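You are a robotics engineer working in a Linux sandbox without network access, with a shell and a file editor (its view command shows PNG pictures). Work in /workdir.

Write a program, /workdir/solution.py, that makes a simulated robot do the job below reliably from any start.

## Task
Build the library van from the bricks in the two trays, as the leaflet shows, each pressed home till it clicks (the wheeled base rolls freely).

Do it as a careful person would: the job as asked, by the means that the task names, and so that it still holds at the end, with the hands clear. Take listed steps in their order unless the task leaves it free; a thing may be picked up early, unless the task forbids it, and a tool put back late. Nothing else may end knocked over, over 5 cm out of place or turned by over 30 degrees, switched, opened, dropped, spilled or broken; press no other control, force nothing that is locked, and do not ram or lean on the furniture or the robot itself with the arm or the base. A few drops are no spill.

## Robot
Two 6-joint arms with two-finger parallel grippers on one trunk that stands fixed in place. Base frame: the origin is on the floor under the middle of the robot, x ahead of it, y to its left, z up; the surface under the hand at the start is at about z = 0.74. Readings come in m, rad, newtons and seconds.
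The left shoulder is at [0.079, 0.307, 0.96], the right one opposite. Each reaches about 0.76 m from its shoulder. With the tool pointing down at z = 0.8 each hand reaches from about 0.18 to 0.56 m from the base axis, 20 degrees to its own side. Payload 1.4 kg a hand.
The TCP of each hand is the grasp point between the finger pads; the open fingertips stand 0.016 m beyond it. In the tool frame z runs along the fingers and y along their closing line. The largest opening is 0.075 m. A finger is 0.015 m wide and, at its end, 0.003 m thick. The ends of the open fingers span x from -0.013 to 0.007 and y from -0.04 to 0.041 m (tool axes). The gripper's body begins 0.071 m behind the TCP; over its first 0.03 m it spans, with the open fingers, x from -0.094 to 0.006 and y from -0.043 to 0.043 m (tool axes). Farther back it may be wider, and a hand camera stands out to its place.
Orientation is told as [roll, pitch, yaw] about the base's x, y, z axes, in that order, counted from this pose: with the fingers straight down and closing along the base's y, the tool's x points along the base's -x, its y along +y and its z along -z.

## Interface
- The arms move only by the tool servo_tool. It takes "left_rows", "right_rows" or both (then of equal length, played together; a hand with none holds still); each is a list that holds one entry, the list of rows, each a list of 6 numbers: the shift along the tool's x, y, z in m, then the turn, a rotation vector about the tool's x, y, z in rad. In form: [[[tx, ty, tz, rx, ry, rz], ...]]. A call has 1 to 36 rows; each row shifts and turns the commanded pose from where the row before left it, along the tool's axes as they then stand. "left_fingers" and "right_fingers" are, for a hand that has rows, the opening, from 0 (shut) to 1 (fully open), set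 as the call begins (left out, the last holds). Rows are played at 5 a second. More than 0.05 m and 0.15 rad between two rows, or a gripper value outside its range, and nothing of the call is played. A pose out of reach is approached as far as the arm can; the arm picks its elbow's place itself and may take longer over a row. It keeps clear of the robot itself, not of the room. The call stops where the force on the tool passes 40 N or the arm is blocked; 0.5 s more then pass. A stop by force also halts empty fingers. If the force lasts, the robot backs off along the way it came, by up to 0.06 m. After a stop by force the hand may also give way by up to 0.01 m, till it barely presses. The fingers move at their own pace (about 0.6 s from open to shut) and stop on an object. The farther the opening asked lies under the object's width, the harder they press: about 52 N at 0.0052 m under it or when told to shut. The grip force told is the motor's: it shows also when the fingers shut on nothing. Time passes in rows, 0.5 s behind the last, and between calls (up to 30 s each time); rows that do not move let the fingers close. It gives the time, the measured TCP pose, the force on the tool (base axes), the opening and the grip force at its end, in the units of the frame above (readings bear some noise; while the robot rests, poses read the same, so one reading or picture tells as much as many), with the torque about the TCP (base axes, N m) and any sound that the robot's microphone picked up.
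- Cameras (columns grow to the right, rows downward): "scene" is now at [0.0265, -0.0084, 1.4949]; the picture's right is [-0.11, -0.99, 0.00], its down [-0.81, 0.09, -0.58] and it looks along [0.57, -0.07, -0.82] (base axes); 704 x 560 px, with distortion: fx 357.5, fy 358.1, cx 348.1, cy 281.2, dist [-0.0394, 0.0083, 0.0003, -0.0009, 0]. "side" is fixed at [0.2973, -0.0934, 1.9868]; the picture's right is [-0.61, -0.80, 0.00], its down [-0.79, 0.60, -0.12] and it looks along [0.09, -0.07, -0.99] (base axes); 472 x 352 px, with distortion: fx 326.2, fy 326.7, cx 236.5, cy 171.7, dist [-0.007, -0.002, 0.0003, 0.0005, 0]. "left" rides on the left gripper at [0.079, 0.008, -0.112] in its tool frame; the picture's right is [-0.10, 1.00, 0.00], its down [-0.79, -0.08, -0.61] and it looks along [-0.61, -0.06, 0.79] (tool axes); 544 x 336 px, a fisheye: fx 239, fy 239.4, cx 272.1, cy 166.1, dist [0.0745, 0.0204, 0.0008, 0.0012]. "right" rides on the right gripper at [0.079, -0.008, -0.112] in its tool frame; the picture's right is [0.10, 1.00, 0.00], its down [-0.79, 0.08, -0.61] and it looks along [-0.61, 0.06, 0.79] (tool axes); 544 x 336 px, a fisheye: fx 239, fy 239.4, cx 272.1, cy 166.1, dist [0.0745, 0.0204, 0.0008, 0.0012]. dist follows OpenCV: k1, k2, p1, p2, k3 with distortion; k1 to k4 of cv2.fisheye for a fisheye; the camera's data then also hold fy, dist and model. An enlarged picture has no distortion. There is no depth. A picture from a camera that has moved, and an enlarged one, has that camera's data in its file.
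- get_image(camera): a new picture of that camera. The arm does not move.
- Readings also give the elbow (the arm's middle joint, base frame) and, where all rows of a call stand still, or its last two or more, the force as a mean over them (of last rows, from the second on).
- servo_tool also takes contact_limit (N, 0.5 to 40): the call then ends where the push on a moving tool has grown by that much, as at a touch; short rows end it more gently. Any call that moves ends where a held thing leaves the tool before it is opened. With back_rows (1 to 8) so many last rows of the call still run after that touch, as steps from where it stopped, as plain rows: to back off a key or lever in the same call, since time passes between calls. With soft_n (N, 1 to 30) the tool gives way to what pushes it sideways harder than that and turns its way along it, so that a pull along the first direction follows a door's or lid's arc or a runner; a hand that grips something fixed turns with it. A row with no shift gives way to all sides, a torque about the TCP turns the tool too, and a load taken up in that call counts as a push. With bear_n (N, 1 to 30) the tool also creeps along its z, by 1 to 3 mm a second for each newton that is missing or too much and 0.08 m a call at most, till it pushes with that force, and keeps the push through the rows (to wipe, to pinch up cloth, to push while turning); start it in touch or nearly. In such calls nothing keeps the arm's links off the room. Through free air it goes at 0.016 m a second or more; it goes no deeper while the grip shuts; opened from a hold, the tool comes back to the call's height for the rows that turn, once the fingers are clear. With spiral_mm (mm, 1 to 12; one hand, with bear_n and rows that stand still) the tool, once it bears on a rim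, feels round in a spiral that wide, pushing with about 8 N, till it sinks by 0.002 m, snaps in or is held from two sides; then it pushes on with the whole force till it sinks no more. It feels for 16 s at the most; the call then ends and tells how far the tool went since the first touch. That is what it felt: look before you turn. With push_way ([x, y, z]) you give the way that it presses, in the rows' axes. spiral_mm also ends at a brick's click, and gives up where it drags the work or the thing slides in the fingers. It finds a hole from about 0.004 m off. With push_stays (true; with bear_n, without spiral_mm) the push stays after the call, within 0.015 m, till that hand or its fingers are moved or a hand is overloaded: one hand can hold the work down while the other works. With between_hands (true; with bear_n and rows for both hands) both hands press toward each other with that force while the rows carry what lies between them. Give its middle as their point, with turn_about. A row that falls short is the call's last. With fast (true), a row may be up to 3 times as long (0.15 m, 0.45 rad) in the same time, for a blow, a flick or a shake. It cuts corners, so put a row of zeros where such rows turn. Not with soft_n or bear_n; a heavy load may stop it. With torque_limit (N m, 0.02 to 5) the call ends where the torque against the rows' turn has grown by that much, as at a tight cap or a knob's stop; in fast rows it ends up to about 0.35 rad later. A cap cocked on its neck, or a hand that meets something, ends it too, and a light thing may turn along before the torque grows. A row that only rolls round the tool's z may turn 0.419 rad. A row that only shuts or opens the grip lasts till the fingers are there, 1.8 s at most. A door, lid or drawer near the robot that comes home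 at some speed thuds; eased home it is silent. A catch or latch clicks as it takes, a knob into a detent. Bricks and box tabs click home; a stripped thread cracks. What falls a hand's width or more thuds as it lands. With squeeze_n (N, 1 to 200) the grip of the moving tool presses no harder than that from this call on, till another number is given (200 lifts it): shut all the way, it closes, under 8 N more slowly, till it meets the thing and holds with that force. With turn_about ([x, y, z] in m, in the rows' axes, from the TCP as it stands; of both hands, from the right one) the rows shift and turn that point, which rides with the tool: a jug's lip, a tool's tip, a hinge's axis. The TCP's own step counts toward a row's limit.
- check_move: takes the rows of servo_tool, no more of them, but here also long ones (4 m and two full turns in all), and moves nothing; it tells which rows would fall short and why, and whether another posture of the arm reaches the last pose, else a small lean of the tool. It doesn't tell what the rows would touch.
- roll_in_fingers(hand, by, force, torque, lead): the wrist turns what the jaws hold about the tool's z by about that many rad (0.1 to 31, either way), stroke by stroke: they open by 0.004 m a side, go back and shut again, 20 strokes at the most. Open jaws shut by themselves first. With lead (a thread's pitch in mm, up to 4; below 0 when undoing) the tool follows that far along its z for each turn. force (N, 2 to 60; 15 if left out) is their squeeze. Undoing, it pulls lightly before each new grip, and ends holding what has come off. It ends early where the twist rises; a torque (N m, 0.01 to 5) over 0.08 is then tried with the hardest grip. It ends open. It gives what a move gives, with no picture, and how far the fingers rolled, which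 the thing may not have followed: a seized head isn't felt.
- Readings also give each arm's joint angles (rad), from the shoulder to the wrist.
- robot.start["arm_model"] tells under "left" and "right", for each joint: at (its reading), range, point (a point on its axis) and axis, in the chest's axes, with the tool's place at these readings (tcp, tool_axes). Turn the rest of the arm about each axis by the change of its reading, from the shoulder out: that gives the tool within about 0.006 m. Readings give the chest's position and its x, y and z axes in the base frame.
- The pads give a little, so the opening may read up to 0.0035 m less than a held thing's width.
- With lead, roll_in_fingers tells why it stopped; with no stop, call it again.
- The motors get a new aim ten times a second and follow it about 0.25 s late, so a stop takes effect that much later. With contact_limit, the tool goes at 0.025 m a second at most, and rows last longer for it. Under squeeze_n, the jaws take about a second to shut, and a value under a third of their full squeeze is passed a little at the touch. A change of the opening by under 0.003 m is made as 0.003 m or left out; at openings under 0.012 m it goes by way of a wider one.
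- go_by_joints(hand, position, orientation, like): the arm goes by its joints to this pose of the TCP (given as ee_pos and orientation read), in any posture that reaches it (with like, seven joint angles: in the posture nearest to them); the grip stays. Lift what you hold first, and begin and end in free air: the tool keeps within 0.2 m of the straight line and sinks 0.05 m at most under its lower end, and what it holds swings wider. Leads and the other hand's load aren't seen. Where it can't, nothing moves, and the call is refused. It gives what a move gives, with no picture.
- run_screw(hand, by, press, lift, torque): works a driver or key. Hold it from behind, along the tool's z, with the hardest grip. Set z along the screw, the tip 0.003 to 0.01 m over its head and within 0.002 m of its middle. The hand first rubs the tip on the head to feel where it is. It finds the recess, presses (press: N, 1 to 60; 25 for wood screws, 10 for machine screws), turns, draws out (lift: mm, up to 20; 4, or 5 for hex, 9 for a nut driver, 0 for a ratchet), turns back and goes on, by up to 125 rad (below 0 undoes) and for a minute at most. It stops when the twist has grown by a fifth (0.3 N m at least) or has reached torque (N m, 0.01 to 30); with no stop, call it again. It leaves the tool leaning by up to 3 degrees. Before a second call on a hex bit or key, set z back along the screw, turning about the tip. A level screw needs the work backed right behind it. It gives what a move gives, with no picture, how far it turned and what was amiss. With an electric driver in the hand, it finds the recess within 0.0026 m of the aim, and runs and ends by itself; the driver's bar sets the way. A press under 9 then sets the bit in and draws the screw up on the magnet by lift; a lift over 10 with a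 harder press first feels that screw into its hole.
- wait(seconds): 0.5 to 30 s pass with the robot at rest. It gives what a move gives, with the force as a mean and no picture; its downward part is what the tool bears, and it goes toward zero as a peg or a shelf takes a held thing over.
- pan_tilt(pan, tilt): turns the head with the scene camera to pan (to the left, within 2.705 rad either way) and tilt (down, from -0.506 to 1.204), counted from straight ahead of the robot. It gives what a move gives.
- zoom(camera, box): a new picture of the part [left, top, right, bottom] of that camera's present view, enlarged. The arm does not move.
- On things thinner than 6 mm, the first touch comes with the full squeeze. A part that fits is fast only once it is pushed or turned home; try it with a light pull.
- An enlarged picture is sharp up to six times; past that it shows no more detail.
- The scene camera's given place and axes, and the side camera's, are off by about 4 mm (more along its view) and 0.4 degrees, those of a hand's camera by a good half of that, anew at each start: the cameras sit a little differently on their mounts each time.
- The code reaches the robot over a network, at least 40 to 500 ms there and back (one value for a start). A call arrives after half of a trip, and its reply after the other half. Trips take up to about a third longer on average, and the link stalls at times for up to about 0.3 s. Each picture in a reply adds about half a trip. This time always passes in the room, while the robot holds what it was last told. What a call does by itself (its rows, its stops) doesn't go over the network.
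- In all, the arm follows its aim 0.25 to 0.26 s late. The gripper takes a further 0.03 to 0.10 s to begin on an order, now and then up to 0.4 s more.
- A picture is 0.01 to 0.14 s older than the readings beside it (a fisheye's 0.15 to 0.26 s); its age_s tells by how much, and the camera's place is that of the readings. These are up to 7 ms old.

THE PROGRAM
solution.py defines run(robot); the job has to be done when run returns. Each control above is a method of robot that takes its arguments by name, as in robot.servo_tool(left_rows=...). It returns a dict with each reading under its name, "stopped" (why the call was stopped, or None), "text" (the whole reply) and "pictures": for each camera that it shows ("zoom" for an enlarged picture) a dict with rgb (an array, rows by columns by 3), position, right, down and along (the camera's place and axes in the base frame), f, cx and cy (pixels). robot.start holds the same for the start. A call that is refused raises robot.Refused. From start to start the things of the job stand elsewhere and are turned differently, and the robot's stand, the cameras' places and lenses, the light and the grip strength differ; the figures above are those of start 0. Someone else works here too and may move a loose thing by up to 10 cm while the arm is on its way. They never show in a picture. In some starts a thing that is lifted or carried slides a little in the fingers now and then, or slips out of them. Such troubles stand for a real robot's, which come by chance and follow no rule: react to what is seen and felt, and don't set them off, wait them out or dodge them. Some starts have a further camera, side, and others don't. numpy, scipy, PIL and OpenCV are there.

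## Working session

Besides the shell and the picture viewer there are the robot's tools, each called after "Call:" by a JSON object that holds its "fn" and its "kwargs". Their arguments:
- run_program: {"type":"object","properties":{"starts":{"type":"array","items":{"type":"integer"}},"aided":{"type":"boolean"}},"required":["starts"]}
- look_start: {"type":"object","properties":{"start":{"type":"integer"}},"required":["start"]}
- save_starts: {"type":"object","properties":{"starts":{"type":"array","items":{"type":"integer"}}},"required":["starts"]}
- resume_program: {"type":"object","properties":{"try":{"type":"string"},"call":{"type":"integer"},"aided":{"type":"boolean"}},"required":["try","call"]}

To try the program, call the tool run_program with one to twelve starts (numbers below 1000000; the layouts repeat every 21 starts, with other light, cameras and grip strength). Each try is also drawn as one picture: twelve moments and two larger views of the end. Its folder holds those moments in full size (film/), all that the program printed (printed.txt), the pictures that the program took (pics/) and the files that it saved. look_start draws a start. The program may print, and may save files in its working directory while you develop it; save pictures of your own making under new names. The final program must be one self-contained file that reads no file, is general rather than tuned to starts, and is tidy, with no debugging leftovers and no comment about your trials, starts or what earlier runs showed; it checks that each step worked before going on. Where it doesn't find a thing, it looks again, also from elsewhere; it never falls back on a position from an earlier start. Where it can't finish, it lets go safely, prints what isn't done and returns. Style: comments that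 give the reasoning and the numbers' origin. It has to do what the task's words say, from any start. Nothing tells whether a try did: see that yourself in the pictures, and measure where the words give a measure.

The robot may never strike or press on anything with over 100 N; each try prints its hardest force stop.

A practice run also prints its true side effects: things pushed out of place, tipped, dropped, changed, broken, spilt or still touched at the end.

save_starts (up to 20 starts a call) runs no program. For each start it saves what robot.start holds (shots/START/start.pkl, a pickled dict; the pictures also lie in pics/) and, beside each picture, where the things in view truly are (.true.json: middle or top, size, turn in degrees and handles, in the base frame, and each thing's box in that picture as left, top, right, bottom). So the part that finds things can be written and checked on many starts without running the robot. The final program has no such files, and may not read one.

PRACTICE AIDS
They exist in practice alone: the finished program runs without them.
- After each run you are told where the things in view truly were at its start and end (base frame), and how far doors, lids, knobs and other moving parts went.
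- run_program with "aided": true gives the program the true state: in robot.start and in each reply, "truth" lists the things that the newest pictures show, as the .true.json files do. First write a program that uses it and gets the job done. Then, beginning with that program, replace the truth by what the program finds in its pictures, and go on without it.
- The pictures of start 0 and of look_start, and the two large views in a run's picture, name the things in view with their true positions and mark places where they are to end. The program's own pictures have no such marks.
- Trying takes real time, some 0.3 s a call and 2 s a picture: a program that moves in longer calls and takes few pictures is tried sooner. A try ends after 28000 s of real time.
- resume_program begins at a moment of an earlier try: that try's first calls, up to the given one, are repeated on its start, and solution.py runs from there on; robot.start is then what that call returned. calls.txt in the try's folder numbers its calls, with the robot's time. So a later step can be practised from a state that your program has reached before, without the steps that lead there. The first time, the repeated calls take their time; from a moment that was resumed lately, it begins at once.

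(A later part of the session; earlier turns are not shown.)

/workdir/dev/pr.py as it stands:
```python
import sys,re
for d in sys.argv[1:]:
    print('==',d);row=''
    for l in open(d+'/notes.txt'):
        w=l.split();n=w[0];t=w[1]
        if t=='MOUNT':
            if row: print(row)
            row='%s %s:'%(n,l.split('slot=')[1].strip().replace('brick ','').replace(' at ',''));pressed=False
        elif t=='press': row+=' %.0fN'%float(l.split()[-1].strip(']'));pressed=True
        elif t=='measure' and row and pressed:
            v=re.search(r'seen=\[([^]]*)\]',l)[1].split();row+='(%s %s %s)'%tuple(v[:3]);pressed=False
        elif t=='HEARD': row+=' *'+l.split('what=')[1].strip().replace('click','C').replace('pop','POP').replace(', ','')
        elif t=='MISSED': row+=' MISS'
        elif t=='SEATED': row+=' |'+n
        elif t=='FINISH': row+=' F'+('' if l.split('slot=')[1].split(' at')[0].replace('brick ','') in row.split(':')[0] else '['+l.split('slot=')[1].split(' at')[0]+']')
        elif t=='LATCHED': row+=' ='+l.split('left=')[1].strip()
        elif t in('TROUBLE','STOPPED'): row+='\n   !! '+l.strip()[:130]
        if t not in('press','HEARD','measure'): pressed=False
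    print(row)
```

```bash
cd /workdir; python dev/pr.py runs/043_start129 runs/043_start130 | cut -c1-260 | grep -v "^[0-9]* \(teal 2x4\|red\|yellow\|blue\|green\|purple\|orange\|teal slope\)" ; for s in 129 130; do echo == $s; grep -B32 -A3 "does not reach that far" runs/043_start$s/notes.txt | cut -c1-170; done
```

```text
== runs/043_start129

   !! 48 TROUBLE what=the black base is not in the fingers
   !! 477 TROUBLE what=the blue brick 1x2 is not in the fingers
   !! 565 TROUBLE what=the green brick 1x2 is not in the fingers
   !! 590 TROUBLE what=the green brick 1x2 lies otherwise than was thought
   !! 775 TROUBLE what=the orange brick 1x2 is not in the fingers
841 white window 1x2(1, -1.5): 10N(0.6 -0.2 -0.3) |891 F *C 12N =0
915 white window 1x2(1, 1.5): *C 9N(-0.1 0.1 0.2) |943 *POP F *C 11N =0
966 white window 1x4(2.5, 0): *C 16N(0.1 -0.5 0.1) |995 =0
1026 white window 1x4(-3.5, 0): 16N(-0.1 -0.2 0.2) |1055 F *C 17N =0
1100 teal plate 2x4(-2, -1): *C 16N(-0.1 0.4 -0.3) |1137 =0
1178 teal plate 2x4(-2, 1): *C 18N(0.0 0.2 -0.3) |1207 =0
1244 white plate 3x4(1.5, 0): 26N(0.1 0.1 3.4) MISS
   !! 1306 TROUBLE what=the right arm does not reach that far *C
   !! 1311 STOPPED why=stopped in row 8 (right hand): the force on the tool passed its limit at 43 N (the readings are from after the st
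   !! 1311 TROUBLE what=the right arm was stopped: stopped in row 8 (right hand): the force on the tool passed its limit at 43 N (the re
   !! 1315 STOPPED why=stopped in row 8 (right hand): the force on the tool passed its limit at 42 N (the readings are from after the st
   !! 1315 TROUBLE what=the right arm was stopped: stopped in row 8 (right hand): the force on the tool passed its limit at 42 N (the re *POPPOPPOP
   !! 1320 STOPPED why=stopped in row 11 (right hand): the force on the tool passed its limit at 41 N (the readings are from after the s
   !! 1320 TROUBLE what=the right arm was stopped: stopped in row 11 (right hand): the force on the tool passed its limit at 41 N (the r
   !! 1324 STOPPED why=stopped in row 11 (right hand): the force on the tool passed its limit at 43 N (the readings are from after the s
   !! 1324 TROUBLE what=the right arm was stopped: stopped in row 11 (right hand): the force on the tool passed its limit at 43 N (the r
   !! 1328 STOPPED why=stopped in row 11 (right hand): the force on the tool passed its limit at 42 N (the readings are from after the s
   !! 1328 TROUBLE what=the right arm was stopped: stopped in row 11 (right hand): the force on the tool passed its limit at 42 N (the r
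   !! 1332 STOPPED why=stopped in row 11 (right hand): the force on the tool passed its limit at 42 N (the readings are from after the s
   !! 1336 STOPPED why=stopped in row 11 (right hand): the force on the tool passed its limit at 42 N (the readings are from after the s
   !! 1340 STOPPED why=stopped in row 12 (right hand): the force on the tool passed its limit at 42 N (the readings are from after the s
== runs/043_start130
   !! 117 TROUBLE what=the teal brick 2x4 is not in the fingers
   !! 213 TROUBLE what=the teal brick 2x4 is not in the fingers
   !! 233 TROUBLE what=the fingers have met something on their way to the teal brick 2x4
   !! 254 TROUBLE what=the left hand does not get to the teal brick 2x4
   !! 301 TROUBLE what=the right hand does not get to the teal brick 2x4
   !! 357 TROUBLE what=the teal brick 2x4 is not in the fingers
   !! 506 TROUBLE what=the red brick 1x2 is not in the fingers
897 white window 1x2(1, -1.5): *C 9N(0.2 -0.1 0.2) |936 =0
949 white window 1x2(1, 1.5): 12N(1.3 0.3 3.9) MISS 8N(0.3 -0.2 -0.1) |992 F *C 11N =0
1015 white window 1x4(2.5, 0): *C 14N(0.1 -0.5 -0.3) |1042 =0
1073 white window 1x4(-3.5, 0): *thud
   !! 1076 TROUBLE what=the white window 1x4 is not in the fingers
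1100 white window 1x4(-3.5, 0): *C 14N(-0.2 -0.1 -0.2) |1147 =0
1161 teal plate 2x4(-2, -1): 16N(-0.3 0.5 -0.4) |1184 F *C 18N =0
1228 teal plate 2x4(-2, 1): 17N(-0.1 0.2 -0.3) |1263 F *C 20N =0
1307 white plate 3x4(1.5, 0): 26N(-0.1 -0.1 3.5) MISS
   !! 1387 TROUBLE what=the right arm does not reach that far *POPPOPPOPPOPPOPPOPPOPPOPthudthudthudthud
   !! 1404 TROUBLE what=the van is not to be seen
   !! 1413 TROUBLE what=the van is not to be seen
   !! 1422 TROUBLE what=the van is not to be seen
   !! 1431 TROUBLE what=the van is not to be seen
   !! 1440 TROUBLE what=the van is not to be seen
== 129
1261   land at at=[-1.1 -0.1 3.8 -0.7 0.3 0.2] promise=0.00221
1263 measure seen=[2.7 -0.5 8.5 -0.8 -1.0 0.2] scores=[0.472 0.611] van=[-0.1 -0.4 -0.1 -0.1 0.0 -0.0] force=[0.9 0.7 -0.9]
1263   land at at=[0.9 -0.3 3.8 -0.8 -0.2 0.2] promise=0.0133
1265 measure seen=[1.4 -0.3 8.5 -0.8 -0.7 0.2] scores=[0.467 0.608] van=[0.1 0.0 -0.1 0.0 -0.0 -0.0] force=[-0.9 0.4 -1.1]
1265   land at at=[-0.4 -0.2 3.8 -0.7 0.1 0.2] promise=0.4
1267 measure seen=[2.0 -0.4 8.5 -0.8 -0.9 0.2] scores=[0.47 0.612] van=[-0.0 0.5 -0.0 0.1 0.0 0.0] force=[-0.6 -0.2 -0.6]
1267   land at at=[0.2 -0.3 3.8 -0.8 -0.1 0.2] promise=0.866
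1269   press n=27 force=[-1.9 -0.8 25.6]
1270 measure seen=[0.1 0.1 3.4 -3.2 0.6 -0.1] scores=[0.45 0.587] van=[2.0 -6.3 -6.6 -0.8 -0.0 0.2] force=[-1.9 -0.8 25.6]
1273 measure seen=[0.2 -0.1 3.1 -3.7 -0.0 0.0] scores=[0.475 0.609] van=[-0.1 5.8 6.4 0.7 -0.0 -0.2] force=[-0.6 -1.4 2.7]
1275 measure seen=[0.3 -0.2 3.0 -3.7 -0.1 0.1] scores=[0.493 0.612] van=[0.0 0.0 0.6 0.1 -0.0 -0.0] force=[2.3 1.6 -0.7]
1275 MISSED spot=[0.191 -0.251]
1276 locate hand=right part=black base score=0.623 miss=[0.0 -0.2 -0.1 -0.0 -0.0 0.0]
1277 measure seen=[0.3 -0.2 3.0 -3.8 -0.1 0.1] scores=[0.494 0.615] van=[-0.0 0.1 0.1 0.0 0.0 -0.0] force=[2.3 1.6 -0.7]
1277   land at at=[0.5 -0.0 3.8 -3.8 -0.2 0.1] promise=0.0293
1279 locate hand=right part=black base score=0.117 miss=[2.2 -3.3 5.5 -1.0 0.5 0.2]
1280 locate hand=right part=black base score=0.207 miss=[2.1 -3.0 13.2 -0.5 -0.2 -0.0]
1282 measure seen=[0.4 -0.0 2.3 -2.7 -0.5 0.2] scores=[0.471 0.534] van=[4.5 7.0 17.3 1.0 0.9 -1.3] force=[0.5 -0.2 -1.1]
1284 measure seen=[0.6 0.3 1.4 -0.9 -1.2 0.6] scores=[0.467 0.407] van=[3.4 4.6 18.1 0.2 -0.1 -1.6] force=[0.5 0.2 -1.7]
1286 measure seen=[0.9 0.3 1.4 -0.8 -2.1 0.9] scores=[0.466 0.354] van=[5.0 5.1 18.3 -0.2 -0.1 -1.8] force=[-1.5 -0.1 -2.3]
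1288 measure seen=[0.6 0.2 1.4 -1.0 -1.2 0.5] scores=[0.475 0.403] van=[4.3 5.4 17.5 0.3 0.2 -1.5] force=[0.4 1.2 -0.8]
1290 measure seen=[0.8 0.1 0.8 -0.7 -1.6 0.7] scores=[0.49 0.432] van=[0.8 -0.3 -10.6 -0.2 -0.5 -0.2] force=[-2.1 -1.9 -3.7]
1290   land at at=[1.3 0.3 3.8 -0.7 -2.1 0.7] promise=0.00051
1292 locate hand=right part=black base score=0.621 miss=[-5.6 -0.1 11.5 0.9 3.1 0.6]
1294 measure seen=[1.2 0.7 -0.3 2.1 -2.9 1.1] scores=[0.471 0.257] van=[7.9 4.1 19.3 -1.1 -2.8 -2.0] force=[-0.9 -0.3 -2.5]
1296 measure seen=[0.7 0.3 1.4 -0.8 -1.3 0.6] scores=[0.469 0.389] van=[2.9 5.2 18.0 0.4 0.1 -1.5] force=[-0.5 -0.3 -1.9]
1298 measure seen=[0.7 0.2 1.4 -0.9 -1.4 0.6] scores=[0.471 0.384] van=[5.0 5.1 17.8 0.1 0.0 -1.7] force=[0.6 0.5 -2.1]
1300 measure seen=[0.8 0.3 1.4 -0.7 -1.7 0.7] scores=[0.481 0.366] van=[5.6 5.7 17.0 -0.2 -0.0 -1.9] force=[3 0.3 -0.9]
1302 measure seen=[0.8 0.1 0.7 -0.5 -1.6 0.6] scores=[0.497 0.413] van=[0.7 -0.3 -11.4 -0.0 -0.4 0.0] force=[1.6 0.4 -0.6]
1302   land at at=[0.6 0.3 3.8 -0.5 -2.1 0.6] promise=0.00501
1304 locate hand=right part=black base score=0.482 miss=[-5.7 2.2 12.1 1.6 3.3 0.6]
1306 measure seen=[1.3 0.8 -0.5 2.5 -3.2 1.2] scores=[0.467 0.249] van=[8.4 2.0 19.0 -1.7 -3.1 -2.1] force=[2.5 -0.2 -0.6]
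1306 TROUBLE what=the right arm does not reach that far
1306 ck real=3812 cpu=702 mounted=16
1307 PUT hand=right part=white plate 3x4 at=[410.0 -315.0 746.0 0.0 0.0 165.0]
1307 travel hand=right route=6 room=12.9
== 130
1342 measure seen=[0.7 -0.3 7.7 -0.5 -0.3 0.1] scores=[0.48 0.619] van=[0.0 0.0 -0.0 -0.0 0.0 -0.0] force=[-0.5 0.2 -0.2]
1342   land at at=[-0.9 -0.1 3.8 -0.3 0.4 0.1] promise=0.0109
1344 measure seen=[2.7 -0.8 7.6 -0.5 -0.8 0.1] scores=[0.472 0.632] van=[0.1 0.5 0.0 0.1 -0.1 0.0] force=[1 0.3 -0.7]
1344   land at at=[1.1 -0.5 3.8 -0.4 -0.1 0.1] promise=0.00267
1346 measure seen=[1.7 -0.5 7.7 -0.5 -0.5 0.1] scores=[0.477 0.633] van=[-0.0 -0.1 -0.0 -0.0 0.0 0.0] force=[0.4 -0.1 -1.2]
1346   land at at=[0.1 -0.3 3.8 -0.4 0.2 0.1] promise=0.975
1348   press n=27 force=[-1.8 -1.4 25.5]
1349 measure seen=[-0.1 -0.1 3.5 -2.2 0.7 -0.0] scores=[0.49 0.632] van=[1.5 -5.5 -7.0 -0.8 0.1 0.1] force=[-1.8 -1.4 25.5]
1352 measure seen=[0.1 -0.3 3.4 -2.6 0.2 0.1] scores=[0.488 0.634] van=[0.3 4.0 6.0 0.5 -0.0 -0.1] force=[0.1 0.7 1.5]
1354 measure seen=[0.1 -0.3 3.4 -2.7 0.1 0.1] scores=[0.48 0.619] van=[0.2 2.6 4.5 0.7 -0.1 -0.0] force=[1.5 0.8 -0.9]
1354 MISSED spot=[0.084 -0.301]
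1355 locate hand=right part=black base score=0.65 miss=[0.2 -0.1 -0.2 0.0 -0.1 -0.0]
1356 measure seen=[0.1 -0.4 3.4 -2.7 0.1 0.1] scores=[0.519 0.633] van=[-0.2 0.0 0.0 -0.0 0.1 0.0] force=[1.5 0.8 -0.9]
1356   land at at=[0.2 -0.3 3.8 -2.8 0.0 0.1] promise=0.394
1358 locate hand=right part=black base score=0.653 miss=[-0.7 -6.2 9.4 -0.8 -0.0 0.0]
1360 measure seen=[0.3 -0.3 2.8 -2.1 -0.8 0.4] scores=[0.487 0.528] van=[6.5 8.4 17.4 1.3 0.5 0.6] force=[-0.5 -1.5 -2.4]
1362 measure seen=[0.7 -0.3 2.3 -1.5 -1.8 0.7] scores=[0.481 0.429] van=[6.4 6.5 16.6 -0.2 0.0 -1.6] force=[0.1 -0.2 -2]
1364 measure seen=[0.6 -0.2 2.1 -1.1 -1.7 0.7] scores=[0.484 0.415] van=[5.9 7.1 17.5 -0.0 0.0 -1.9] force=[1 -1.2 -1.6]
1366 measure seen=[0.7 -0.2 2.1 -1.0 -1.9 0.7] scores=[0.496 0.399] van=[5.6 6.7 17.9 -0.1 -0.1 -1.7] force=[0.9 0.3 -1.5]
1368 measure seen=[0.9 -0.4 1.4 -0.7 -2.2 0.9] scores=[0.527 0.413] van=[0.1 -0.9 -12.5 -0.4 -0.5 -0.1] force=[0 -0.2 -2.4]
1368   land at at=[1.2 -0.3 3.8 -0.8 -2.6 0.9] promise=0.00151
1370 locate hand=right part=black base score=0.169 miss=[-1.2 1.4 5.8 0.6 1.0 0.6]
1371 locate hand=right part=black base score=0.643 miss=[-3.6 1.0 10.4 1.6 1.9 0.8]
1373 measure seen=[1.2 0.2 1.7 0.6 -3.6 1.4] scores=[0.489 0.279] van=[7.8 4.1 17.3 -1.6 -1.7 -2.3] force=[0.1 0.4 -1.7]
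1375 measure seen=[0.3 -0.2 2.6 -1.4 -0.8 0.4] scores=[0.485 0.488] van=[5.0 6.6 15.9 0.6 0.2 -1.2] force=[0.4 1 -2.2]
1377 measure seen=[0.6 -0.1 2.3 -0.9 -1.7 0.7] scores=[0.498 0.413] van=[4.5 4.6 17.5 -0.2 -0.1 -1.9] force=[0.5 -0.6 -1.3]
1379 measure seen=[0.6 -0.2 2.3 -1.0 -1.6 0.7] scores=[0.488 0.41] van=[4.4 6.0 16.7 0.1 0.0 -1.8] force=[-1.2 -0.4 -1.6]
1381 measure seen=[0.7 -0.4 1.9 -1.0 -2.0 0.9] scores=[0.518 0.409] van=[0.4 -0.4 -12.2 -0.3 -0.2 -0.2] force=[-0.2 0.1 -2.2]
1381   land at at=[0.7 -0.3 3.8 -1.1 -2.3 0.9] promise=0.0555
1383 locate hand=right part=black base score=0.643 miss=[-2.9 0.3 11.7 1.4 1.6 0.7]
1385 measure seen=[1.0 0.1 1.4 0.8 -2.9 1.2] scores=[0.493 0.308] van=[7.5 3.4 17.8 -1.4 -1.4 -2.2] force=[2.9 0.7 -0.3]
1387 measure seen=[0.3 -0.1 2.3 -0.8 -0.8 0.5] scores=[0.494 0.458] van=[4.5 5.1 13.6 0.4 0.1 -1.4] force=[-0.3 -1 -2.3]
1387 TROUBLE what=the right arm does not reach that far
1387 ck real=4374 cpu=653 mounted=16
1388 PUT hand=right part=white plate 3x4 at=[427.0 -345.0 746.0 0.0 0.0 0.0]
1388 travel hand=right route=6 room=17
```

```bash
cd /workdir && ls && wc -l src/*.py && cat src/80_mount.py
```

```text
dev
pics
runs
shots
solution.py
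src
start0
    98 src/10_math.py
   292 src/20_shapes.py
    34 src/25_gripper.py
   231 src/30_vision.py
   380 src/35_survey.py
   224 src/40_arm.py
   168 src/45_hand.py
   136 src/50_plan.py
   275 src/60_work.py
   272 src/70_fetch.py
   394 src/80_mount.py
   193 src/90_run.py
  2697 total


# ---------------------------------------------------------------------------
# Mounting
# ---------------------------------------------------------------------------

HOVER = 4 * MM          # over the studs' tops, while the part is lined up
TOUCH = 3.8 * MM        # a part's height over its seat where it meets the studs
CATCH = 0.4 * MM        # how far off a part may be and still find the studs
CLUTCH = 3.0            # N that it takes for each stud
HARDEST = 33.0          # N; at 40 the arm stops by itself


class Aim:
    """Where to set a part, given that the pictures may be a little off and where it has missed.

    An outline reads a hair too small, so a part seems farther from the camera
    than it is: too low, and off along the view, which is the tool's x. Parts that sit on
    their studs read 1 mm off that way if they are one stud long, and 0.3 mm if four.
    """

    ERRORS = np.array(list(itertools.product(np.arange(-2.4, 2.41, 0.1) * MM, repeat=2)))

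    def __init__(self, kind, view):
        self.view, self.misses = view, []
        self.drift = np.zeros(2)    # how far beyond the foreseen spot the part tends to land
        studs = 2 * SHAPES[kind].high[:2].max() / PITCH
        self.update((0.25 + 0.7 / studs ** 2) * MM)

    def catches(self, spots):
        distance = np.linalg.norm(spots[..., None, :] - self.ERRORS, axis=-1)
        return 1 / (1 + np.exp(np.minimum((distance - CATCH) / (0.07 * MM), 50)))

    def update(self, bias):
        along, across = self.ERRORS @ self.view + bias, self.ERRORS @ (self.view[1], -self.view[0])
        self.weights = (1 + ((along / (0.27 * MM)) ** 2 + (across / (0.15 * MM)) ** 2) / 4) ** -3
        for spot in self.misses:
            self.weights *= 1 - 0.85 * self.catches(spot)
        chances = [self.catches(spot) @ self.weights for spot in self.ERRORS]
        self.spot, self.best = self.ERRORS[np.argmax(chances)], max(chances)

    def promise(self, spot):
        """The chance at this spot as a share of the best chance."""
        return self.catches(spot) @ self.weights / self.best

    def missed(self, spot, place):
        """Take in that a part which was bound for that spot is seen to stand on its studs at this place.

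        It is then 4.05 mm up, so the height that it reads tells how far off it is seen.
        """
        beyond = np.clip(place[:2] - spot, -0.4 * MM, 0.4 * MM)
        self.misses.append(spot + beyond)
        self.drift += 0.6 * beyond
        self.update(np.clip(0.35 * MM + 0.55 * (4.05 * MM - place[2]), 0, 1.25 * MM))

    def met_neighbour(self, spot):
        """A part that touches its neighbour is just past its place."""
        self.update(SIDE_GAP - spot @ self.view)


class Builder(Porter):
    """Sets the parts on the van."""

    def __init__(self, robot):
        super().__init__(robot)
        self.checked = 0    # how many parts were on the van when the sounds were last counted off
        self.loose = 0      # parts that have popped and have not clicked again, though they were pressed

    def room_to_mount(self, slot, tool, width):
        """Room for the gripper, with the tool at this pose in the slot's frame."""
        tool = self.van.frame @ slot.frame @ tool
        if self.builder.slack(tool) < 0.08:
            return -1.0
        obstacles = Obstacles(self.van.shape.solids.moved(self.van.frame))
        # A held part reads up to 2 mm low, and tips that open against studs pry the van apart.
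        # Beside a plate the tips are level with its seat; it is enough that it gets halfway there.
        lowest = 2 * MM if slot.kind.startswith("plate") else -2 * MM
        return min(obstacles.room(tool @ shift(z=-back), opening)
                   for back in (lowest, 0.015) for opening in (width, min(FULL_OPENING, width + 6 * MM)))

    def grips_to_mount(self, slot):
        """The grips with which a part can go into its slot."""
        grips = []
        for grip in upright_grips(slot.kind):
            room = self.room_to_mount(slot, grip.tool, grip.width)
            if room > 1.2 * MM:
                cost = grip.cost + max(0, 4 - room / MM)
                grips += [Grip(symmetry @ grip.tool, grip.width, cost) for symmetry in symmetries(slot.kind)]
        return sorted(grips, key=lambda grip: grip.cost)

    def hold_will_do(self, slot, hold):
        """Whether the part can go in as it is held."""
        room = self.room_to_mount(slot, inverse(hold), self.builder.opening + MM)
        return room > 0.5 * MM and -hold[2, 2] > math.cos(8 * DEG)

    def merit(self, slot, hold):
        """Room counts first, up to 4 mm; then the joints' slack."""
        room = self.room_to_mount(slot, inverse(hold), self.builder.opening + MM)
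        return min(room / MM, 4) + self.builder.slack(self.van.frame @ slot.frame @ inverse(hold))

    def free_side(self, slot):
        """The way (slot's axes) that leads away from the part's neighbours; nil if it has none."""
        neighbours = self.van.shape.bodies.moved(inverse(slot.frame))
        points = box_points(SHAPES[slot.kind].box.hulls[0], 4 * MM)
        points = points[points[:, 2] > 2 * MM]
        ways = np.array([(x, y, 0) for x in (-1, 0, 1) for y in (-1, 0, 1)])
        blocked = np.array([neighbours.distance(points + 1.5 * MM * way).min() < 0 for way in ways])
        return unit(-ways[blocked].sum(0))

    def measure(self, slot):
        """The held part's pose in its slot's frame, from one picture that shows both."""
        hand, van, shape = self.builder, self.van, SHAPES[slot.kind]
        around = apply(van.frame @ slot.frame, box_corners((-0.03, -0.03, 0), (0.03, 0.03, 0)))
        picture = hand.look(np.vstack([apply(hand.tool @ hand.hold, shape.corners), around]), 4 * MM)
        fingers = hand.finger_screens()
        screens = fingers + van.shape.bodies.moved(shift(z=-2 * MM) @ van.frame)
        part = refine(picture, shape, hand.tool @ hand.hold, [0.002] * 3 + [0.008] * 3, 1.2 * MM, screens)
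        if part.score < 0.7 * hand.hold_score:      # it may have slid in the fingers
            part = max(part, self.fit_held(hand, picture, screens), key=lambda fit: fit.score)
        screens = fingers + shape.solids.moved(part.frame)
        level = flat(*van.frame[:3, 3], yaw_of(van.frame))
        spread = [0.004] * 3 + [0.008, 0.008, 0.03]
        # A stud's inner rim can be taken for its outer one, and a press bends the arm by
        # some millimetres, so the fit starts from several places.
        guesses = [van.frame] + [part.frame @ shift(z=-height) @ inverse(slot.frame) for height in (0, TOUCH)]
        guesses += [match for _, match in search(
            picture, van.shape, [shift(z=z * MM) @ van.frame for z in (-1.5, 0, 1.5)], 6 * MM, screens, 0.6 * MM)]
        fit = max((refine(picture, van.shape, guess, spread, 1.5 * MM, screens, level) for guess in guesses),
                  key=lambda fit: fit.score)
        fit = refine(picture, van.shape, fit.frame, spread, 0.8 * MM, screens, level)
        seen = inverse(fit.frame @ slot.frame) @ part.frame
        note("measure", seen=seen, scores=np.array([part.score, fit.score]), van=inverse(van.frame) @ fit.frame,
             force=hand.force, picture=picture, shapes=[(shape, part.frame), (van.shape, fit.frame)],
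             screens=[fingers, screens], keep=(slot.kind, len(self.mounted), slot.frame, hand.tool, hand.opening))
        if part.score < 0.18 or fit.score < 0.12:
            raise Trouble(f"the {hand.held} or the van is not where it was")
        hand.hold, hand.hold_score = inverse(hand.tool) @ part.frame, part.score
        van.frame, van.seen_as = fit.frame, None
        return seen

    def rates(self, slot, joints):
        """How each joint shifts and turns the held part, in the slot's axes."""
        hand, axes = self.builder, (self.van.frame @ slot.frame)[:3, :3]
        rates = hand.link.jacobian(hand.true_joints(joints), hand.hold[:3, 3])
        return np.vstack([axes.T @ rates[:3], axes.T @ rates[3:]])

    def come_down(self, slot, away):
        """Bring the part to just over its slot, with the wrist drawn back from the neighbours.

        Gives the ways in which the wrist's joints are to come on from there.
        """
        hand, van = self.builder, self.van
        lean = spin(*np.cross((0, 0, 1), away) * 0.3 * DEG)     # its top must not meet a neighbour first
        height = van.shape.high[2] - slot.frame[2, 3] + 9 * MM
        for attempt in range(4):
            landing = hand.joints_for(van.frame @ slot.frame @ shift(z=TOUCH) @ lean @ inverse(hand.hold))
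            rates, ways = self.rates(slot, landing), np.zeros(6)
            ways[WRIST] = np.where(away @ rates[:3, WRIST] > 0, -1, 1)
            goal = landing - ways * RUN_UP
            goal[SHOULDER] += (HOVER + STUD_HEIGHT - TOUCH) / rates[2, SHOULDER]
            low = hand.tool_at(goal)
            high = shift(z=max(height - HOVER - STUD_HEIGHT, 0.012)) @ low
            if attempt and np.linalg.norm((hand.tool - high)[:2, 3]) < (1 + 0.5 * attempt) * MM:
                break
            hand.poise(high, low)
            self.measure(slot)
        hand.glide(shift(z=low[2, 3] - hand.tool[2, 3]) @ hand.tool, step=0.005)
        return ways

    def line_up(self, slot, ways, aim, away):
        """Shift the part with the wrist until the shoulder alone would set it on its studs.

        The wrist's joints are the finest, as they are nearest. Each stops up to half
        a millimetre off by chance, so those that are off go back and come again.
        Gives the spot where it will land and its height, or None if it has to come down anew.
        """
        hand, gaps = self.builder, []
        lever = np.linalg.norm(SHAPES[slot.kind].high[:2] - PITCH / 2 + SIDE_GAP)    # of its farthest studs
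        for attempt in range(25):
            seen, rates = twist_of(self.measure(slot)), self.rates(slot, hand.joints)
            drop = rates[:, SHOULDER] / rates[2, SHOULDER]
            landing, rates = seen - drop * (seen[2] - TOUCH), rates - np.outer(drop, rates[2])
            landing[:2] += aim.drift
            # If it comes no nearer to a neighbour on the camera's side, it is pushing the van along.
            gaps = gaps[-2:] + [(aim.spot - landing[:2]) @ aim.view]
            if away[:2] @ aim.view < -0.5 and len(gaps) == 3 and min(gaps) > 0.4 * MM > np.ptp(gaps):
                note("NEIGHBOUR", gaps=np.array(gaps) * 1e3)
                aim.met_neighbour(landing[:2])
            miss, askew = landing - np.r_[aim.spot, 0, 0, 0, 0], abs(landing[5]) * lever > (0.16 + 0.005 * attempt) * MM
            note("  land at", at=pose_of(landing), promise=float(aim.promise(landing[:2])))
            if not askew and aim.promise(landing[:2]) > 0.85 - 0.015 * attempt:
                return landing[:2], seen[2]
            moving, wanted = (WRIST, [0, 1, 5]) if askew else (WRIST[:2], [0, 1])
            change = np.zeros(6)
            change[moving] = -np.linalg.solve(rates[np.ix_(wanted, moving)], miss[wanted])
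            if (np.linalg.norm((landing + rates @ change)[3:5]) > 1.5 * DEG
                    or not 1.2 * MM < seen[2] - STUD_HEIGHT < 3 * HOVER):
                return None
            shifts = np.abs(change) * np.linalg.norm(rates[:2], axis=0)
            again = (ways != 0) if askew else shifts >= min(0.15 * MM, shifts.max())
            hand.settle(hand.joints + change, ways * again)
        return None

    def sink(self, slot, height):
        """Set the held part down and press. Gives the place where it stays if it misses its studs, else None.

        A part that has found them yields to about 2.4 mm over its seat and then
        drops; one that has missed them stays at about 4 mm. Small parts can read
        up to 2 mm low, so only the drop counts while there is force to spare.
        """
        hand, least = self.builder, CLUTCH * len(studs_under(slot)) + 3
        hand.touch(hand.hold[:3, 3], height - 3 * MM)
        for force in hand.presses(hand.hold[:3, 3], sorted({min(least * more, HARDEST) for more in (1, 1.5, 2.2)})):
            place = self.place_of(slot)
            if not 1.2 * MM < place[2] < 3.3 * MM or self.unlatched() < 0:
                break
        hand.relax()
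        # The arm has sprung back, so the van's place is read anew, which also gives a second opinion.
        down = self.place_of(slot)[2] < 3.3 * MM and place[2] < (2.8 if force == HARDEST else 1.5) * MM
        clicked = self.unlatched() + self.loose < 0     # and that can have been no other part
        return None if down or clicked else place

    def place_of(self, slot):
        """Of a part on its slot. One that can't be made out counts as down, as lifting it might lift the van."""
        try:
            return self.measure(slot)[:3, 3]
        except Trouble:
            return np.zeros(3)

    def lift_off(self, slot):
        """Raise a part that seems to have missed its studs; False if it is on them after all."""
        hand = self.builder
        lift = np.eye(6)[SHOULDER] * (HOVER + MM) / self.rates(slot, hand.joints)[2, SHOULDER]
        hand.follow(joint_path(hand.joints, hand.joints + lift))
        if self.place_of(slot)[2] > TOUCH - MM:
            return True
        note("STUCK")
        hand.touch(hand.hold[:3, 3], HOVER + MM)
        hand.relax()
        return False

    def pressing_places(self, slot):
        """How the fingertips can press on a part's free studs: the tool's pose in the van's frame,
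        the opening, and the tool's point that pushes.

        First over the middle of the studs that hold the part, then toward their corners.
        A push behind the rear axle would tip the van up and shoot it forward. There one
        tip pushes, and the other waits a millimetre over the studs three rows ahead.
        """
        hand, van, high, places = self.builder, self.van, SHAPES[slot.kind].high, []
        obstacles = Obstacles(van.shape.solids)
        studs = apply(inverse(slot.frame), van.shape.studs) + (0, 0, STUD_HEIGHT)
        studs = studs[np.abs(studs[:, 2] - high[2]) < MM]
        own = studs[(np.abs(studs) < high + MM).all(1)]
        middles = sorted({tuple(((a + b) / 2).round(4)) for a in own for b in own})
        stances = np.array([(-0.5, 0.5), (0, 0), (0, 3), (-3, 0)]) * PITCH      # of the two tips
        for middle, yaw, stance in itertools.product(middles, range(0, 360, 90), stances):
            axes, aside = pose(pointing(yaw * DEG), middle), stance.mean()
            # A tip lies across one stud, or bridges the gap between two.
            tips = [apply(inverse(axes), studs)[:, :2] - (0, y) for y in stance]
            tips = [near[(np.abs(near) < (9 * MM, MM)).all(1), 0] for near in tips]
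            between_axles = np.abs(apply(slot.frame @ axes, [(0, y, 0) for y in stance])[:, 0]) < AXLE - 5 * MM
            if not between_axles.any() or not all(len(near) and abs(near.mean()) < MM for near in tips):
                continue
            tool = slot.frame @ axes @ spin(x=-1.2 * DEG * np.sign(aside)) @ shift(y=aside, z=-FINGERTIP)
            opening = max(0, np.ptp(stance) - FINGER[0, 1])
            if hand.slack(van.frame @ tool) > 0.08 and obstacles.room(tool @ shift(z=-3 * MM), opening, 0) > 2 * MM:
                roll = abs(hand.joints_for(van.frame @ tool)[5] - hand.joints[5])
                places.append((np.array(middle[:2]), (roll + (opening == 0)) * MM + abs(aside),
                               tool, opening, (0, -aside, FINGERTIP)))
        holding = studs_under(slot)[:, :2]
        targets = [holding.mean(0)] + [0.4 * holding.mean(0) + 0.6 * holding[(holding @ way).argmax()]
                                       for way in ((1, 0.9), (-1, -0.9), (1, -0.9), (-1, 0.9))]
        chosen = [np.argmin([np.linalg.norm(middle - target) + cost for middle, cost, *_ in places])
                  for target in targets if places]
        return [places[index][2:] for index in dict.fromkeys(chosen)]

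    def unlatched(self):
        """How many clicks are still to come."""
        return len(self.mounted) - self.checked + self.sounds.count("pop") - self.sounds.count("click")

    def press_on(self, slot, tool, opening, point):
        """Press with the fingertips, harder and harder until nothing is left unlatched."""
        hand, van = self.builder, self.van
        note("FINISH", slot=str(slot), at=inverse(slot.frame) @ tool, opening=opening)
        hover = van.shape.high[2] + 9 * MM + FINGERTIP - tool[2, 3]     # sideways only over all that is built
        clear = shift(z=-hover - 0.013)
        self.travel(hand, hand.joints_for(van.frame @ tool @ clear), opening)
        for attempt in range(7):
            self.locate(hand, van, 6 * MM)
            miss = (inverse(van.frame @ tool) @ hand.tool)[:3, 3]
            note("  over", miss=miss * 1e3)
            if attempt and np.abs(miss[:2]).max() < (1.2 + 0.4 * attempt) * MM:
                break
            hand.poise(van.frame @ tool @ shift(z=-hover), van.frame @ tool)
        else:
            raise Trouble(f"the fingertips do not get over the {slot}")
        hand.glide(van.frame @ tool, step=0.004, free=False)
        hand.touch(point, 0)
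        # Behind the axle the wrist also has to keep the van from rolling out from under it.
        hardest = HARDEST if abs(apply(tool, point)[0]) < AXLE - 5 * MM else 24
        least = min(CLUTCH * len(studs_under(slot)) + 3, hardest - 4)
        for force in hand.presses(point, (least, (least + hardest) / 2, hardest)):
            in_the_air = hand.force[2] < 0.5 * force - 4 and not hand.stopped
            if self.unlatched() <= 0 or in_the_air:
                break
        hand.relax()
        hand.glide((van.frame @ tool if in_the_air else hand.tool) @ clear)
        van.seen_as = None
        if in_the_air:
            raise Trouble(f"the fingertips did not bear on the {slot}")

    def latch(self):
        """Press on the parts that may be unlatched, the newest first, until each has clicked.

        A part that is held is mostly a little tilted and goes down without
        latching. Under the fingertips it is free to lie flat. After a pop any part
        may be the loose one. But two parts that latch at once sound as one click,
        so once a click has followed, two presses that bring no other clear a part.
        """
        for attempt, index in itertools.product(range(5), reversed(range(len(self.mounted)))):
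            suspect = index >= self.checked or "pop" in (self.sounds if attempt < 2 else self.sounds[-1:])
            if suspect and self.unlatched() > 0:
                for place in self.pressing_places(self.mounted[index])[attempt:attempt + 1]:
                    self.press_on(self.mounted[index], *place)
        note("LATCHED", left=self.unlatched())
        if self.checked < len(self.mounted) and "click" not in self.sounds:
            # The newest part has not clicked at all, so it only lies there and has to go on anew.
            slot = self.mounted.pop()
            self.parts.append(Part(slot.colour, slot.kind, self.van.frame @ slot.frame @ shift(z=TOUCH)))
            self.van.shape = SHAPES["base"]
            for slot in self.mounted:
                self.van.shape = self.van.shape.joined(SHAPES[slot.kind], slot.frame)
        if self.unlatched() < 0 or self.sounds[-1:] == ["pop"]:
            self.loose = max(0, self.loose + self.unlatched())
        self.checked = len(self.mounted)
        self.sounds.clear()

    def mount(self, slot):
        hand, van, part = self.builder, self.van, self.builder.held
        note("MOUNT", slot=str(slot))
        above = van.frame @ slot.frame @ shift(z=van.shape.high[2] - slot.frame[2, 3] + 0.025)
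        self.travel(hand, hand.joints_for(above @ inverse(hand.hold)))
        self.check_hold(hand)
        self.locate(hand, van, 0.012)
        away, aim, ways = self.free_side(slot), Aim(slot.kind, unit(hand.hold[0, :2])), None
        for _ in range(14):
            if ways is None:
                if not self.hold_will_do(slot, hand.hold):
                    raise Trouble(f"the {part} has slid too far in the fingers")
                ways = self.come_down(slot, away)
            lined_up = self.line_up(slot, ways, aim, away)
            if lined_up is None:
                hand.glide(shift(z=van.shape.high[2] - slot.frame[2, 3] + 3 * MM) @ hand.tool)
                ways = None
            else:
                spot, height = lined_up
                place = self.sink(slot, height)
                if place is None or not self.lift_off(slot):
                    break
                note("MISSED", spot=spot * 1e3)
                aim.missed(spot, place)
            self.locate(hand, van, 6 * MM)      # it may have rolled
        else:
            raise Trouble(f"the {part} does not find its studs")
        note("SEATED", spot=spot * 1e3, view=hand.hold[0, :2])
        self.parts.remove(part)
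        self.mounted.append(slot)
        van.shape = van.shape.joined(part.shape, slot.frame)
        self.let_go(hand, hand.opening + 8 * MM)
        self.locate(hand, van, 8 * MM)
        self.latch()

    def advance(self, slot, parts):
        """One move toward having the slot filled with one of these parts."""
        hand, grips = self.builder, self.grips_to_mount(slot)
        if not grips:
            raise Trouble(f"the place of the {slot} is out of reach")
        for part in parts:
            if part.rest:
                return self.turn_over(part)
        ways = [(*way, part) for part in parts
                for way in itertools.islice(self.ways_to_take(part, [hand], grips, self.obstacles(part)), 4)]
        if not ways:
            part = min(parts, key=lambda part: self.nearest_hand(part).link.reach(part.middle))
            return self.bring(part, lambda obstacles: self.places_for_builder(part, grips, obstacles), grips)
        _, _, grip, part = min(ways, key=lambda way: way[0])
        self.pick(hand, part, grip)
        # The part's frame is turned to suit the slot, as far as that leaves the part as it is.
        holds = [hold for hold in hand.hold @ symmetries(slot.kind) if self.hold_will_do(slot, hold)]
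        if not holds:
            return self.set_aside(hand, grips)
        hand.hold = max(holds, key=lambda hold: self.merit(slot, hold))
        return self.mount(slot)
```

```bash
cd /workdir && cat src/90_run.py
```

```text
# ---------------------------------------------------------------------------
# The job
# ---------------------------------------------------------------------------

class Job(Builder):
    """Follows the leaflet, and starts over from what it sees whenever a step goes wrong."""

    def open_slots(self):
        """What is still to be mounted, in order: from the rear, and from the builder's side.

        So each part has its neighbours on one side or in one corner only. What stands
        behind the rear axle comes last, as pressing on it needs studs of the same height ahead.
        """
        side = 0 if self.builder is None else apply(inverse(self.van.frame), self.builder.link.points[0])[1]
        return [slot for step in LEAFLET
                for slot in sorted(step, key=lambda slot: (slot.u <= -3, slot.u, -side * slot.v))
                if slot not in self.mounted]

    def missing(self):
        """Models of the parts that are still needed and have not been found."""
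        counts = collections.Counter((slot.colour, slot.kind) for slot in self.open_slots())
        counts.subtract((part.colour, part.kind) for part in self.parts)
        return [Part(*name) for name in counts.elements()]

    def parts_for(self, slot):
        return [part for part in self.parts if (part.colour, part.kind) == (slot.colour, slot.kind)]

    def survey(self):
        """Find the van and all loose parts with the scene camera."""
        for hand in self.hands:
            self.park(hand)
        self.hands[0].read(self.robot.pan_tilt(pan=0, tilt=1.0))
        if self.furniture is None:
            self.furniture = Furniture(self.robot.get_image(camera="scene")["pictures"]["scene"])
        tiles = [self.robot.zoom(camera="scene", box=[x, y, x + 190, y + 151])["pictures"]["zoom"]
                 for x in (20, 180, 340, 500) for y in (150, 270)]
        view = Overview(Picture(stitch(tiles, self.furniture.work_space())), self.furniture)
        vans = view.find([Part("black", "base", shape=self.van and self.van.shape)])
        if not vans:
            raise Trouble("the van is not to be seen")
        # What lies on the van can't be told from it in this view.
        self.van, self.parts = vans[0], vans + [part for part in self.parts if part.perched and part is not self.van]
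        self.parts += view.find(self.missing())
        note("SURVEY", missing=[str(p) for p in self.missing()], lying=[str(p) for p in self.parts if p.rest],
             picture=view.picture, shapes=[(part.shape, part.frame) for part in self.parts])

    def look_from_above(self, hand, spot, best_yaw=180):
        """Hold the camera 0.3 m over a spot; at a yaw of 180 it is on the far side, where the head does not see."""
        views = [(yaw, pose(pointing(yaw * DEG, tilt * DEG), (*spot, TABLE)) @ shift(x=-0.03, z=-0.2))
                 for yaw in range(0, 360, 30) for tilt in (0, 25, -25)]
        _, tool = max(views, key=lambda view: min(hand.slack(view[1]), 0.15) - abs(view[0] - best_yaw) / 3000)
        self.travel(hand, hand.joints_for(tool), FULL_OPENING)

    def scan(self, hand, spot):
        """Add the missing parts that the hand's camera shows clearly and whole around a spot."""
        picture, fingers = hand.look(np.array([(*spot, TABLE)]), 0.2), hand.finger_screens()

        def credible(part):
            # A tray's pale corner can pass for a white part, but with much less evidence than a real one.
            corners = apply(part.frame, part.shape.box.hulls[0])
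            return (part.evidence > (35 if part.colour == "white" else 20)
                    and picture.holds(picture.project(corners)[0], 10).all()
                    and not fingers.hide(corners, picture.eye).any())

        self.parts += Overview(picture, self.furniture, self.parts, credible).find(self.missing())
        note("SEARCH", missing=[str(p) for p in self.missing()], picture=picture, evidence=[round(p.evidence) for p in self.parts[-4:]],
             shapes=[(part.shape, part.frame) for part in self.parts])

    def seek_on_van(self, hand):
        """Add the dropped parts that have come to lie on the van.

        In any one picture the van's own studs can pass for a part, so a find has to hold from three sides.
        """
        van, views = self.van, []
        for yaw in (60, 300, 180):
            self.look_from_above(hand, van.middle[:2], yaw)
            self.locate(hand, van, 0.025)
            views.append((hand.look(apply(van.frame, van.shape.corners), 0.015), van.frame, hand.finger_screens()))
            note("VIEW", picture=views[-1][0], keep=(views[-1][0].rgb, views[-1][0].f, views[-1][0].centre, van.frame, [_SLOTS.index(s) for s in self.mounted], hand.tool, hand.opening, [(p.colour, p.kind) for p in self.missing()]))
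        levels = np.unique(van.shape.studs[:, 2].round(4)) + van.frame[2, 3] + TOUCH / 2

        def agreement(part, place):
            return min(refine(picture, part.shape, frame @ place, [2 * MM] * 3 + [0.03] * 3, 2 * MM, fingers).score
                       * self.has_colour(picture, part, frame @ place, fingers) for picture, frame, fingers in views)

        for part in (part for part in self.missing() if str(part) in self.dropped):
            places = [inverse(frame) @ match.frame
                      for (picture, frame, fingers), u, level in itertools.product(views, (-3, 0, 3), levels)
                      for match in self.matches_in(picture, part, apply(frame, (u * PITCH, 0, 0)), level, fingers)[:8]]
            best = max(places, key=functools.partial(agreement, part), default=None)
            note("SEEK", part=str(part), best=best, agreement=sorted([round(float(agreement(part, p)), 2) for p in places])[::-1][:8],
                 picture=views[-1][0], shapes=[(part.shape, van.frame @ best)] if places else [])
            if places and agreement(part, best) > 0.38:
                part.frame = van.frame @ best
                self.parts.append(part)

    def search_table(self):
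        """Look for what is missing with the hands' cameras: on and around the van first, then all over the table."""
        for hand in sorted(self.hands, key=lambda hand: hand is not self.builder):
            self.seek_on_van(hand)      # which also shows the hand where it is
            side = np.sign(hand.link.points[0, 1])
            spots = [self.van.middle[:2] + (0.05, y) for y in (-0.06, 0.06)]
            for spot in spots + [(x, side * y) for y in (0.07, 0.22, 0.37, 0.52) for x in (0.32, 0.43, 0.54, 0.65)]:
                if not self.missing():
                    return
                self.look_from_above(hand, spot)
                self.scan(hand, spot)

    def recover(self):
        """Get the hands empty and clear of the table."""
        for hand in self.hands:
            part = hand.held
            if part and hand.opening > NOTHING_HELD:
                hand.glide(shift(z=0.03) @ hand.tool)
                self.set_aside(hand)
            elif part:
                part.frame = hand.tool @ hand.hold
                self.let_go(hand, 0.03)
                if part is not self.van:
                    self.parts.remove(part)
                    self.dropped.add(str(part))
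                    if np.linalg.norm((part.middle - self.van.middle)[:2]) < 0.1:
                        self.seek_on_van(hand)
            elif hand.tool[2, 3] < TABLE + 0.2:
                self.let_go(hand, hand.opening + 0.01)

    def listen(self):
        """A part under strain can pop out of its latch some 15 s later, so the last ones get time for that."""
        self.park(self.builder)
        self.builder.read(self.robot.wait(seconds=30))
        return self.unlatched() <= 0

    def step(self):
        """The next move; True once there is nothing more to do."""
        if self.builder is None:
            for hand in self.hands:
                if not hand.find_own_fingers():     # the table is a better background than the room
                    self.look_from_above(hand, (0.45, hand.link.points[0, 1]))
                    hand.find_own_fingers()
            self.choose_site()
        if self.prepare_site():
            return False
        if self.sounds or self.unlatched():
            self.latch()
            return False
        if not self.open_slots():
            return self.listen()
        slot = self.open_slots()[0]
        if not self.parts_for(slot):
            self.search_table()
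        if not self.parts_for(slot):
            raise Trouble(f"no {slot.colour} {slot.kind} is to be seen")
        self.advance(slot, self.parts_for(slot))
        return False

    def work(self):
        troubles, moves, known, done = 0, 0, self.van is not None, False
        while not done and troubles < 6 and moves < (30 if self.open_slots() else 6):
            checkpoint(self)
            mounted, moves = len(self.mounted), moves + 1
            try:
                if not known:
                    self.recover()
                    self.survey()
                    known = True
                done = self.step()
            except Exception as trouble:    # also a refused call, or a fit that breaks down on a poor picture
                note("TROUBLE", what=str(trouble) if isinstance(trouble, Trouble) else __import__("traceback").format_exc())
                print(f"Starting the step anew: {trouble}.")
                if not isinstance(trouble, Rethink) or any(hand.held for hand in self.hands):
                    troubles, known = troubles + 1, False
            if len(self.mounted) > mounted:
                troubles = moves = 0
        self.finish()

    def finish(self):
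        """Leave the hands empty and clear, and tell what is not done."""
        for _ in range(3):
                self.recover()
                for hand in self.hands:
                    self.park(hand)
                break
        for slot in self.open_slots():
            print(f"Not done: the {slot} is not mounted.")
        if self.unlatched() + self.loose > 0:
            print(f"Not done: {self.unlatched() + self.loose} of the mounted parts have not clicked.")


def run(robot):
    Job(robot).work()
```

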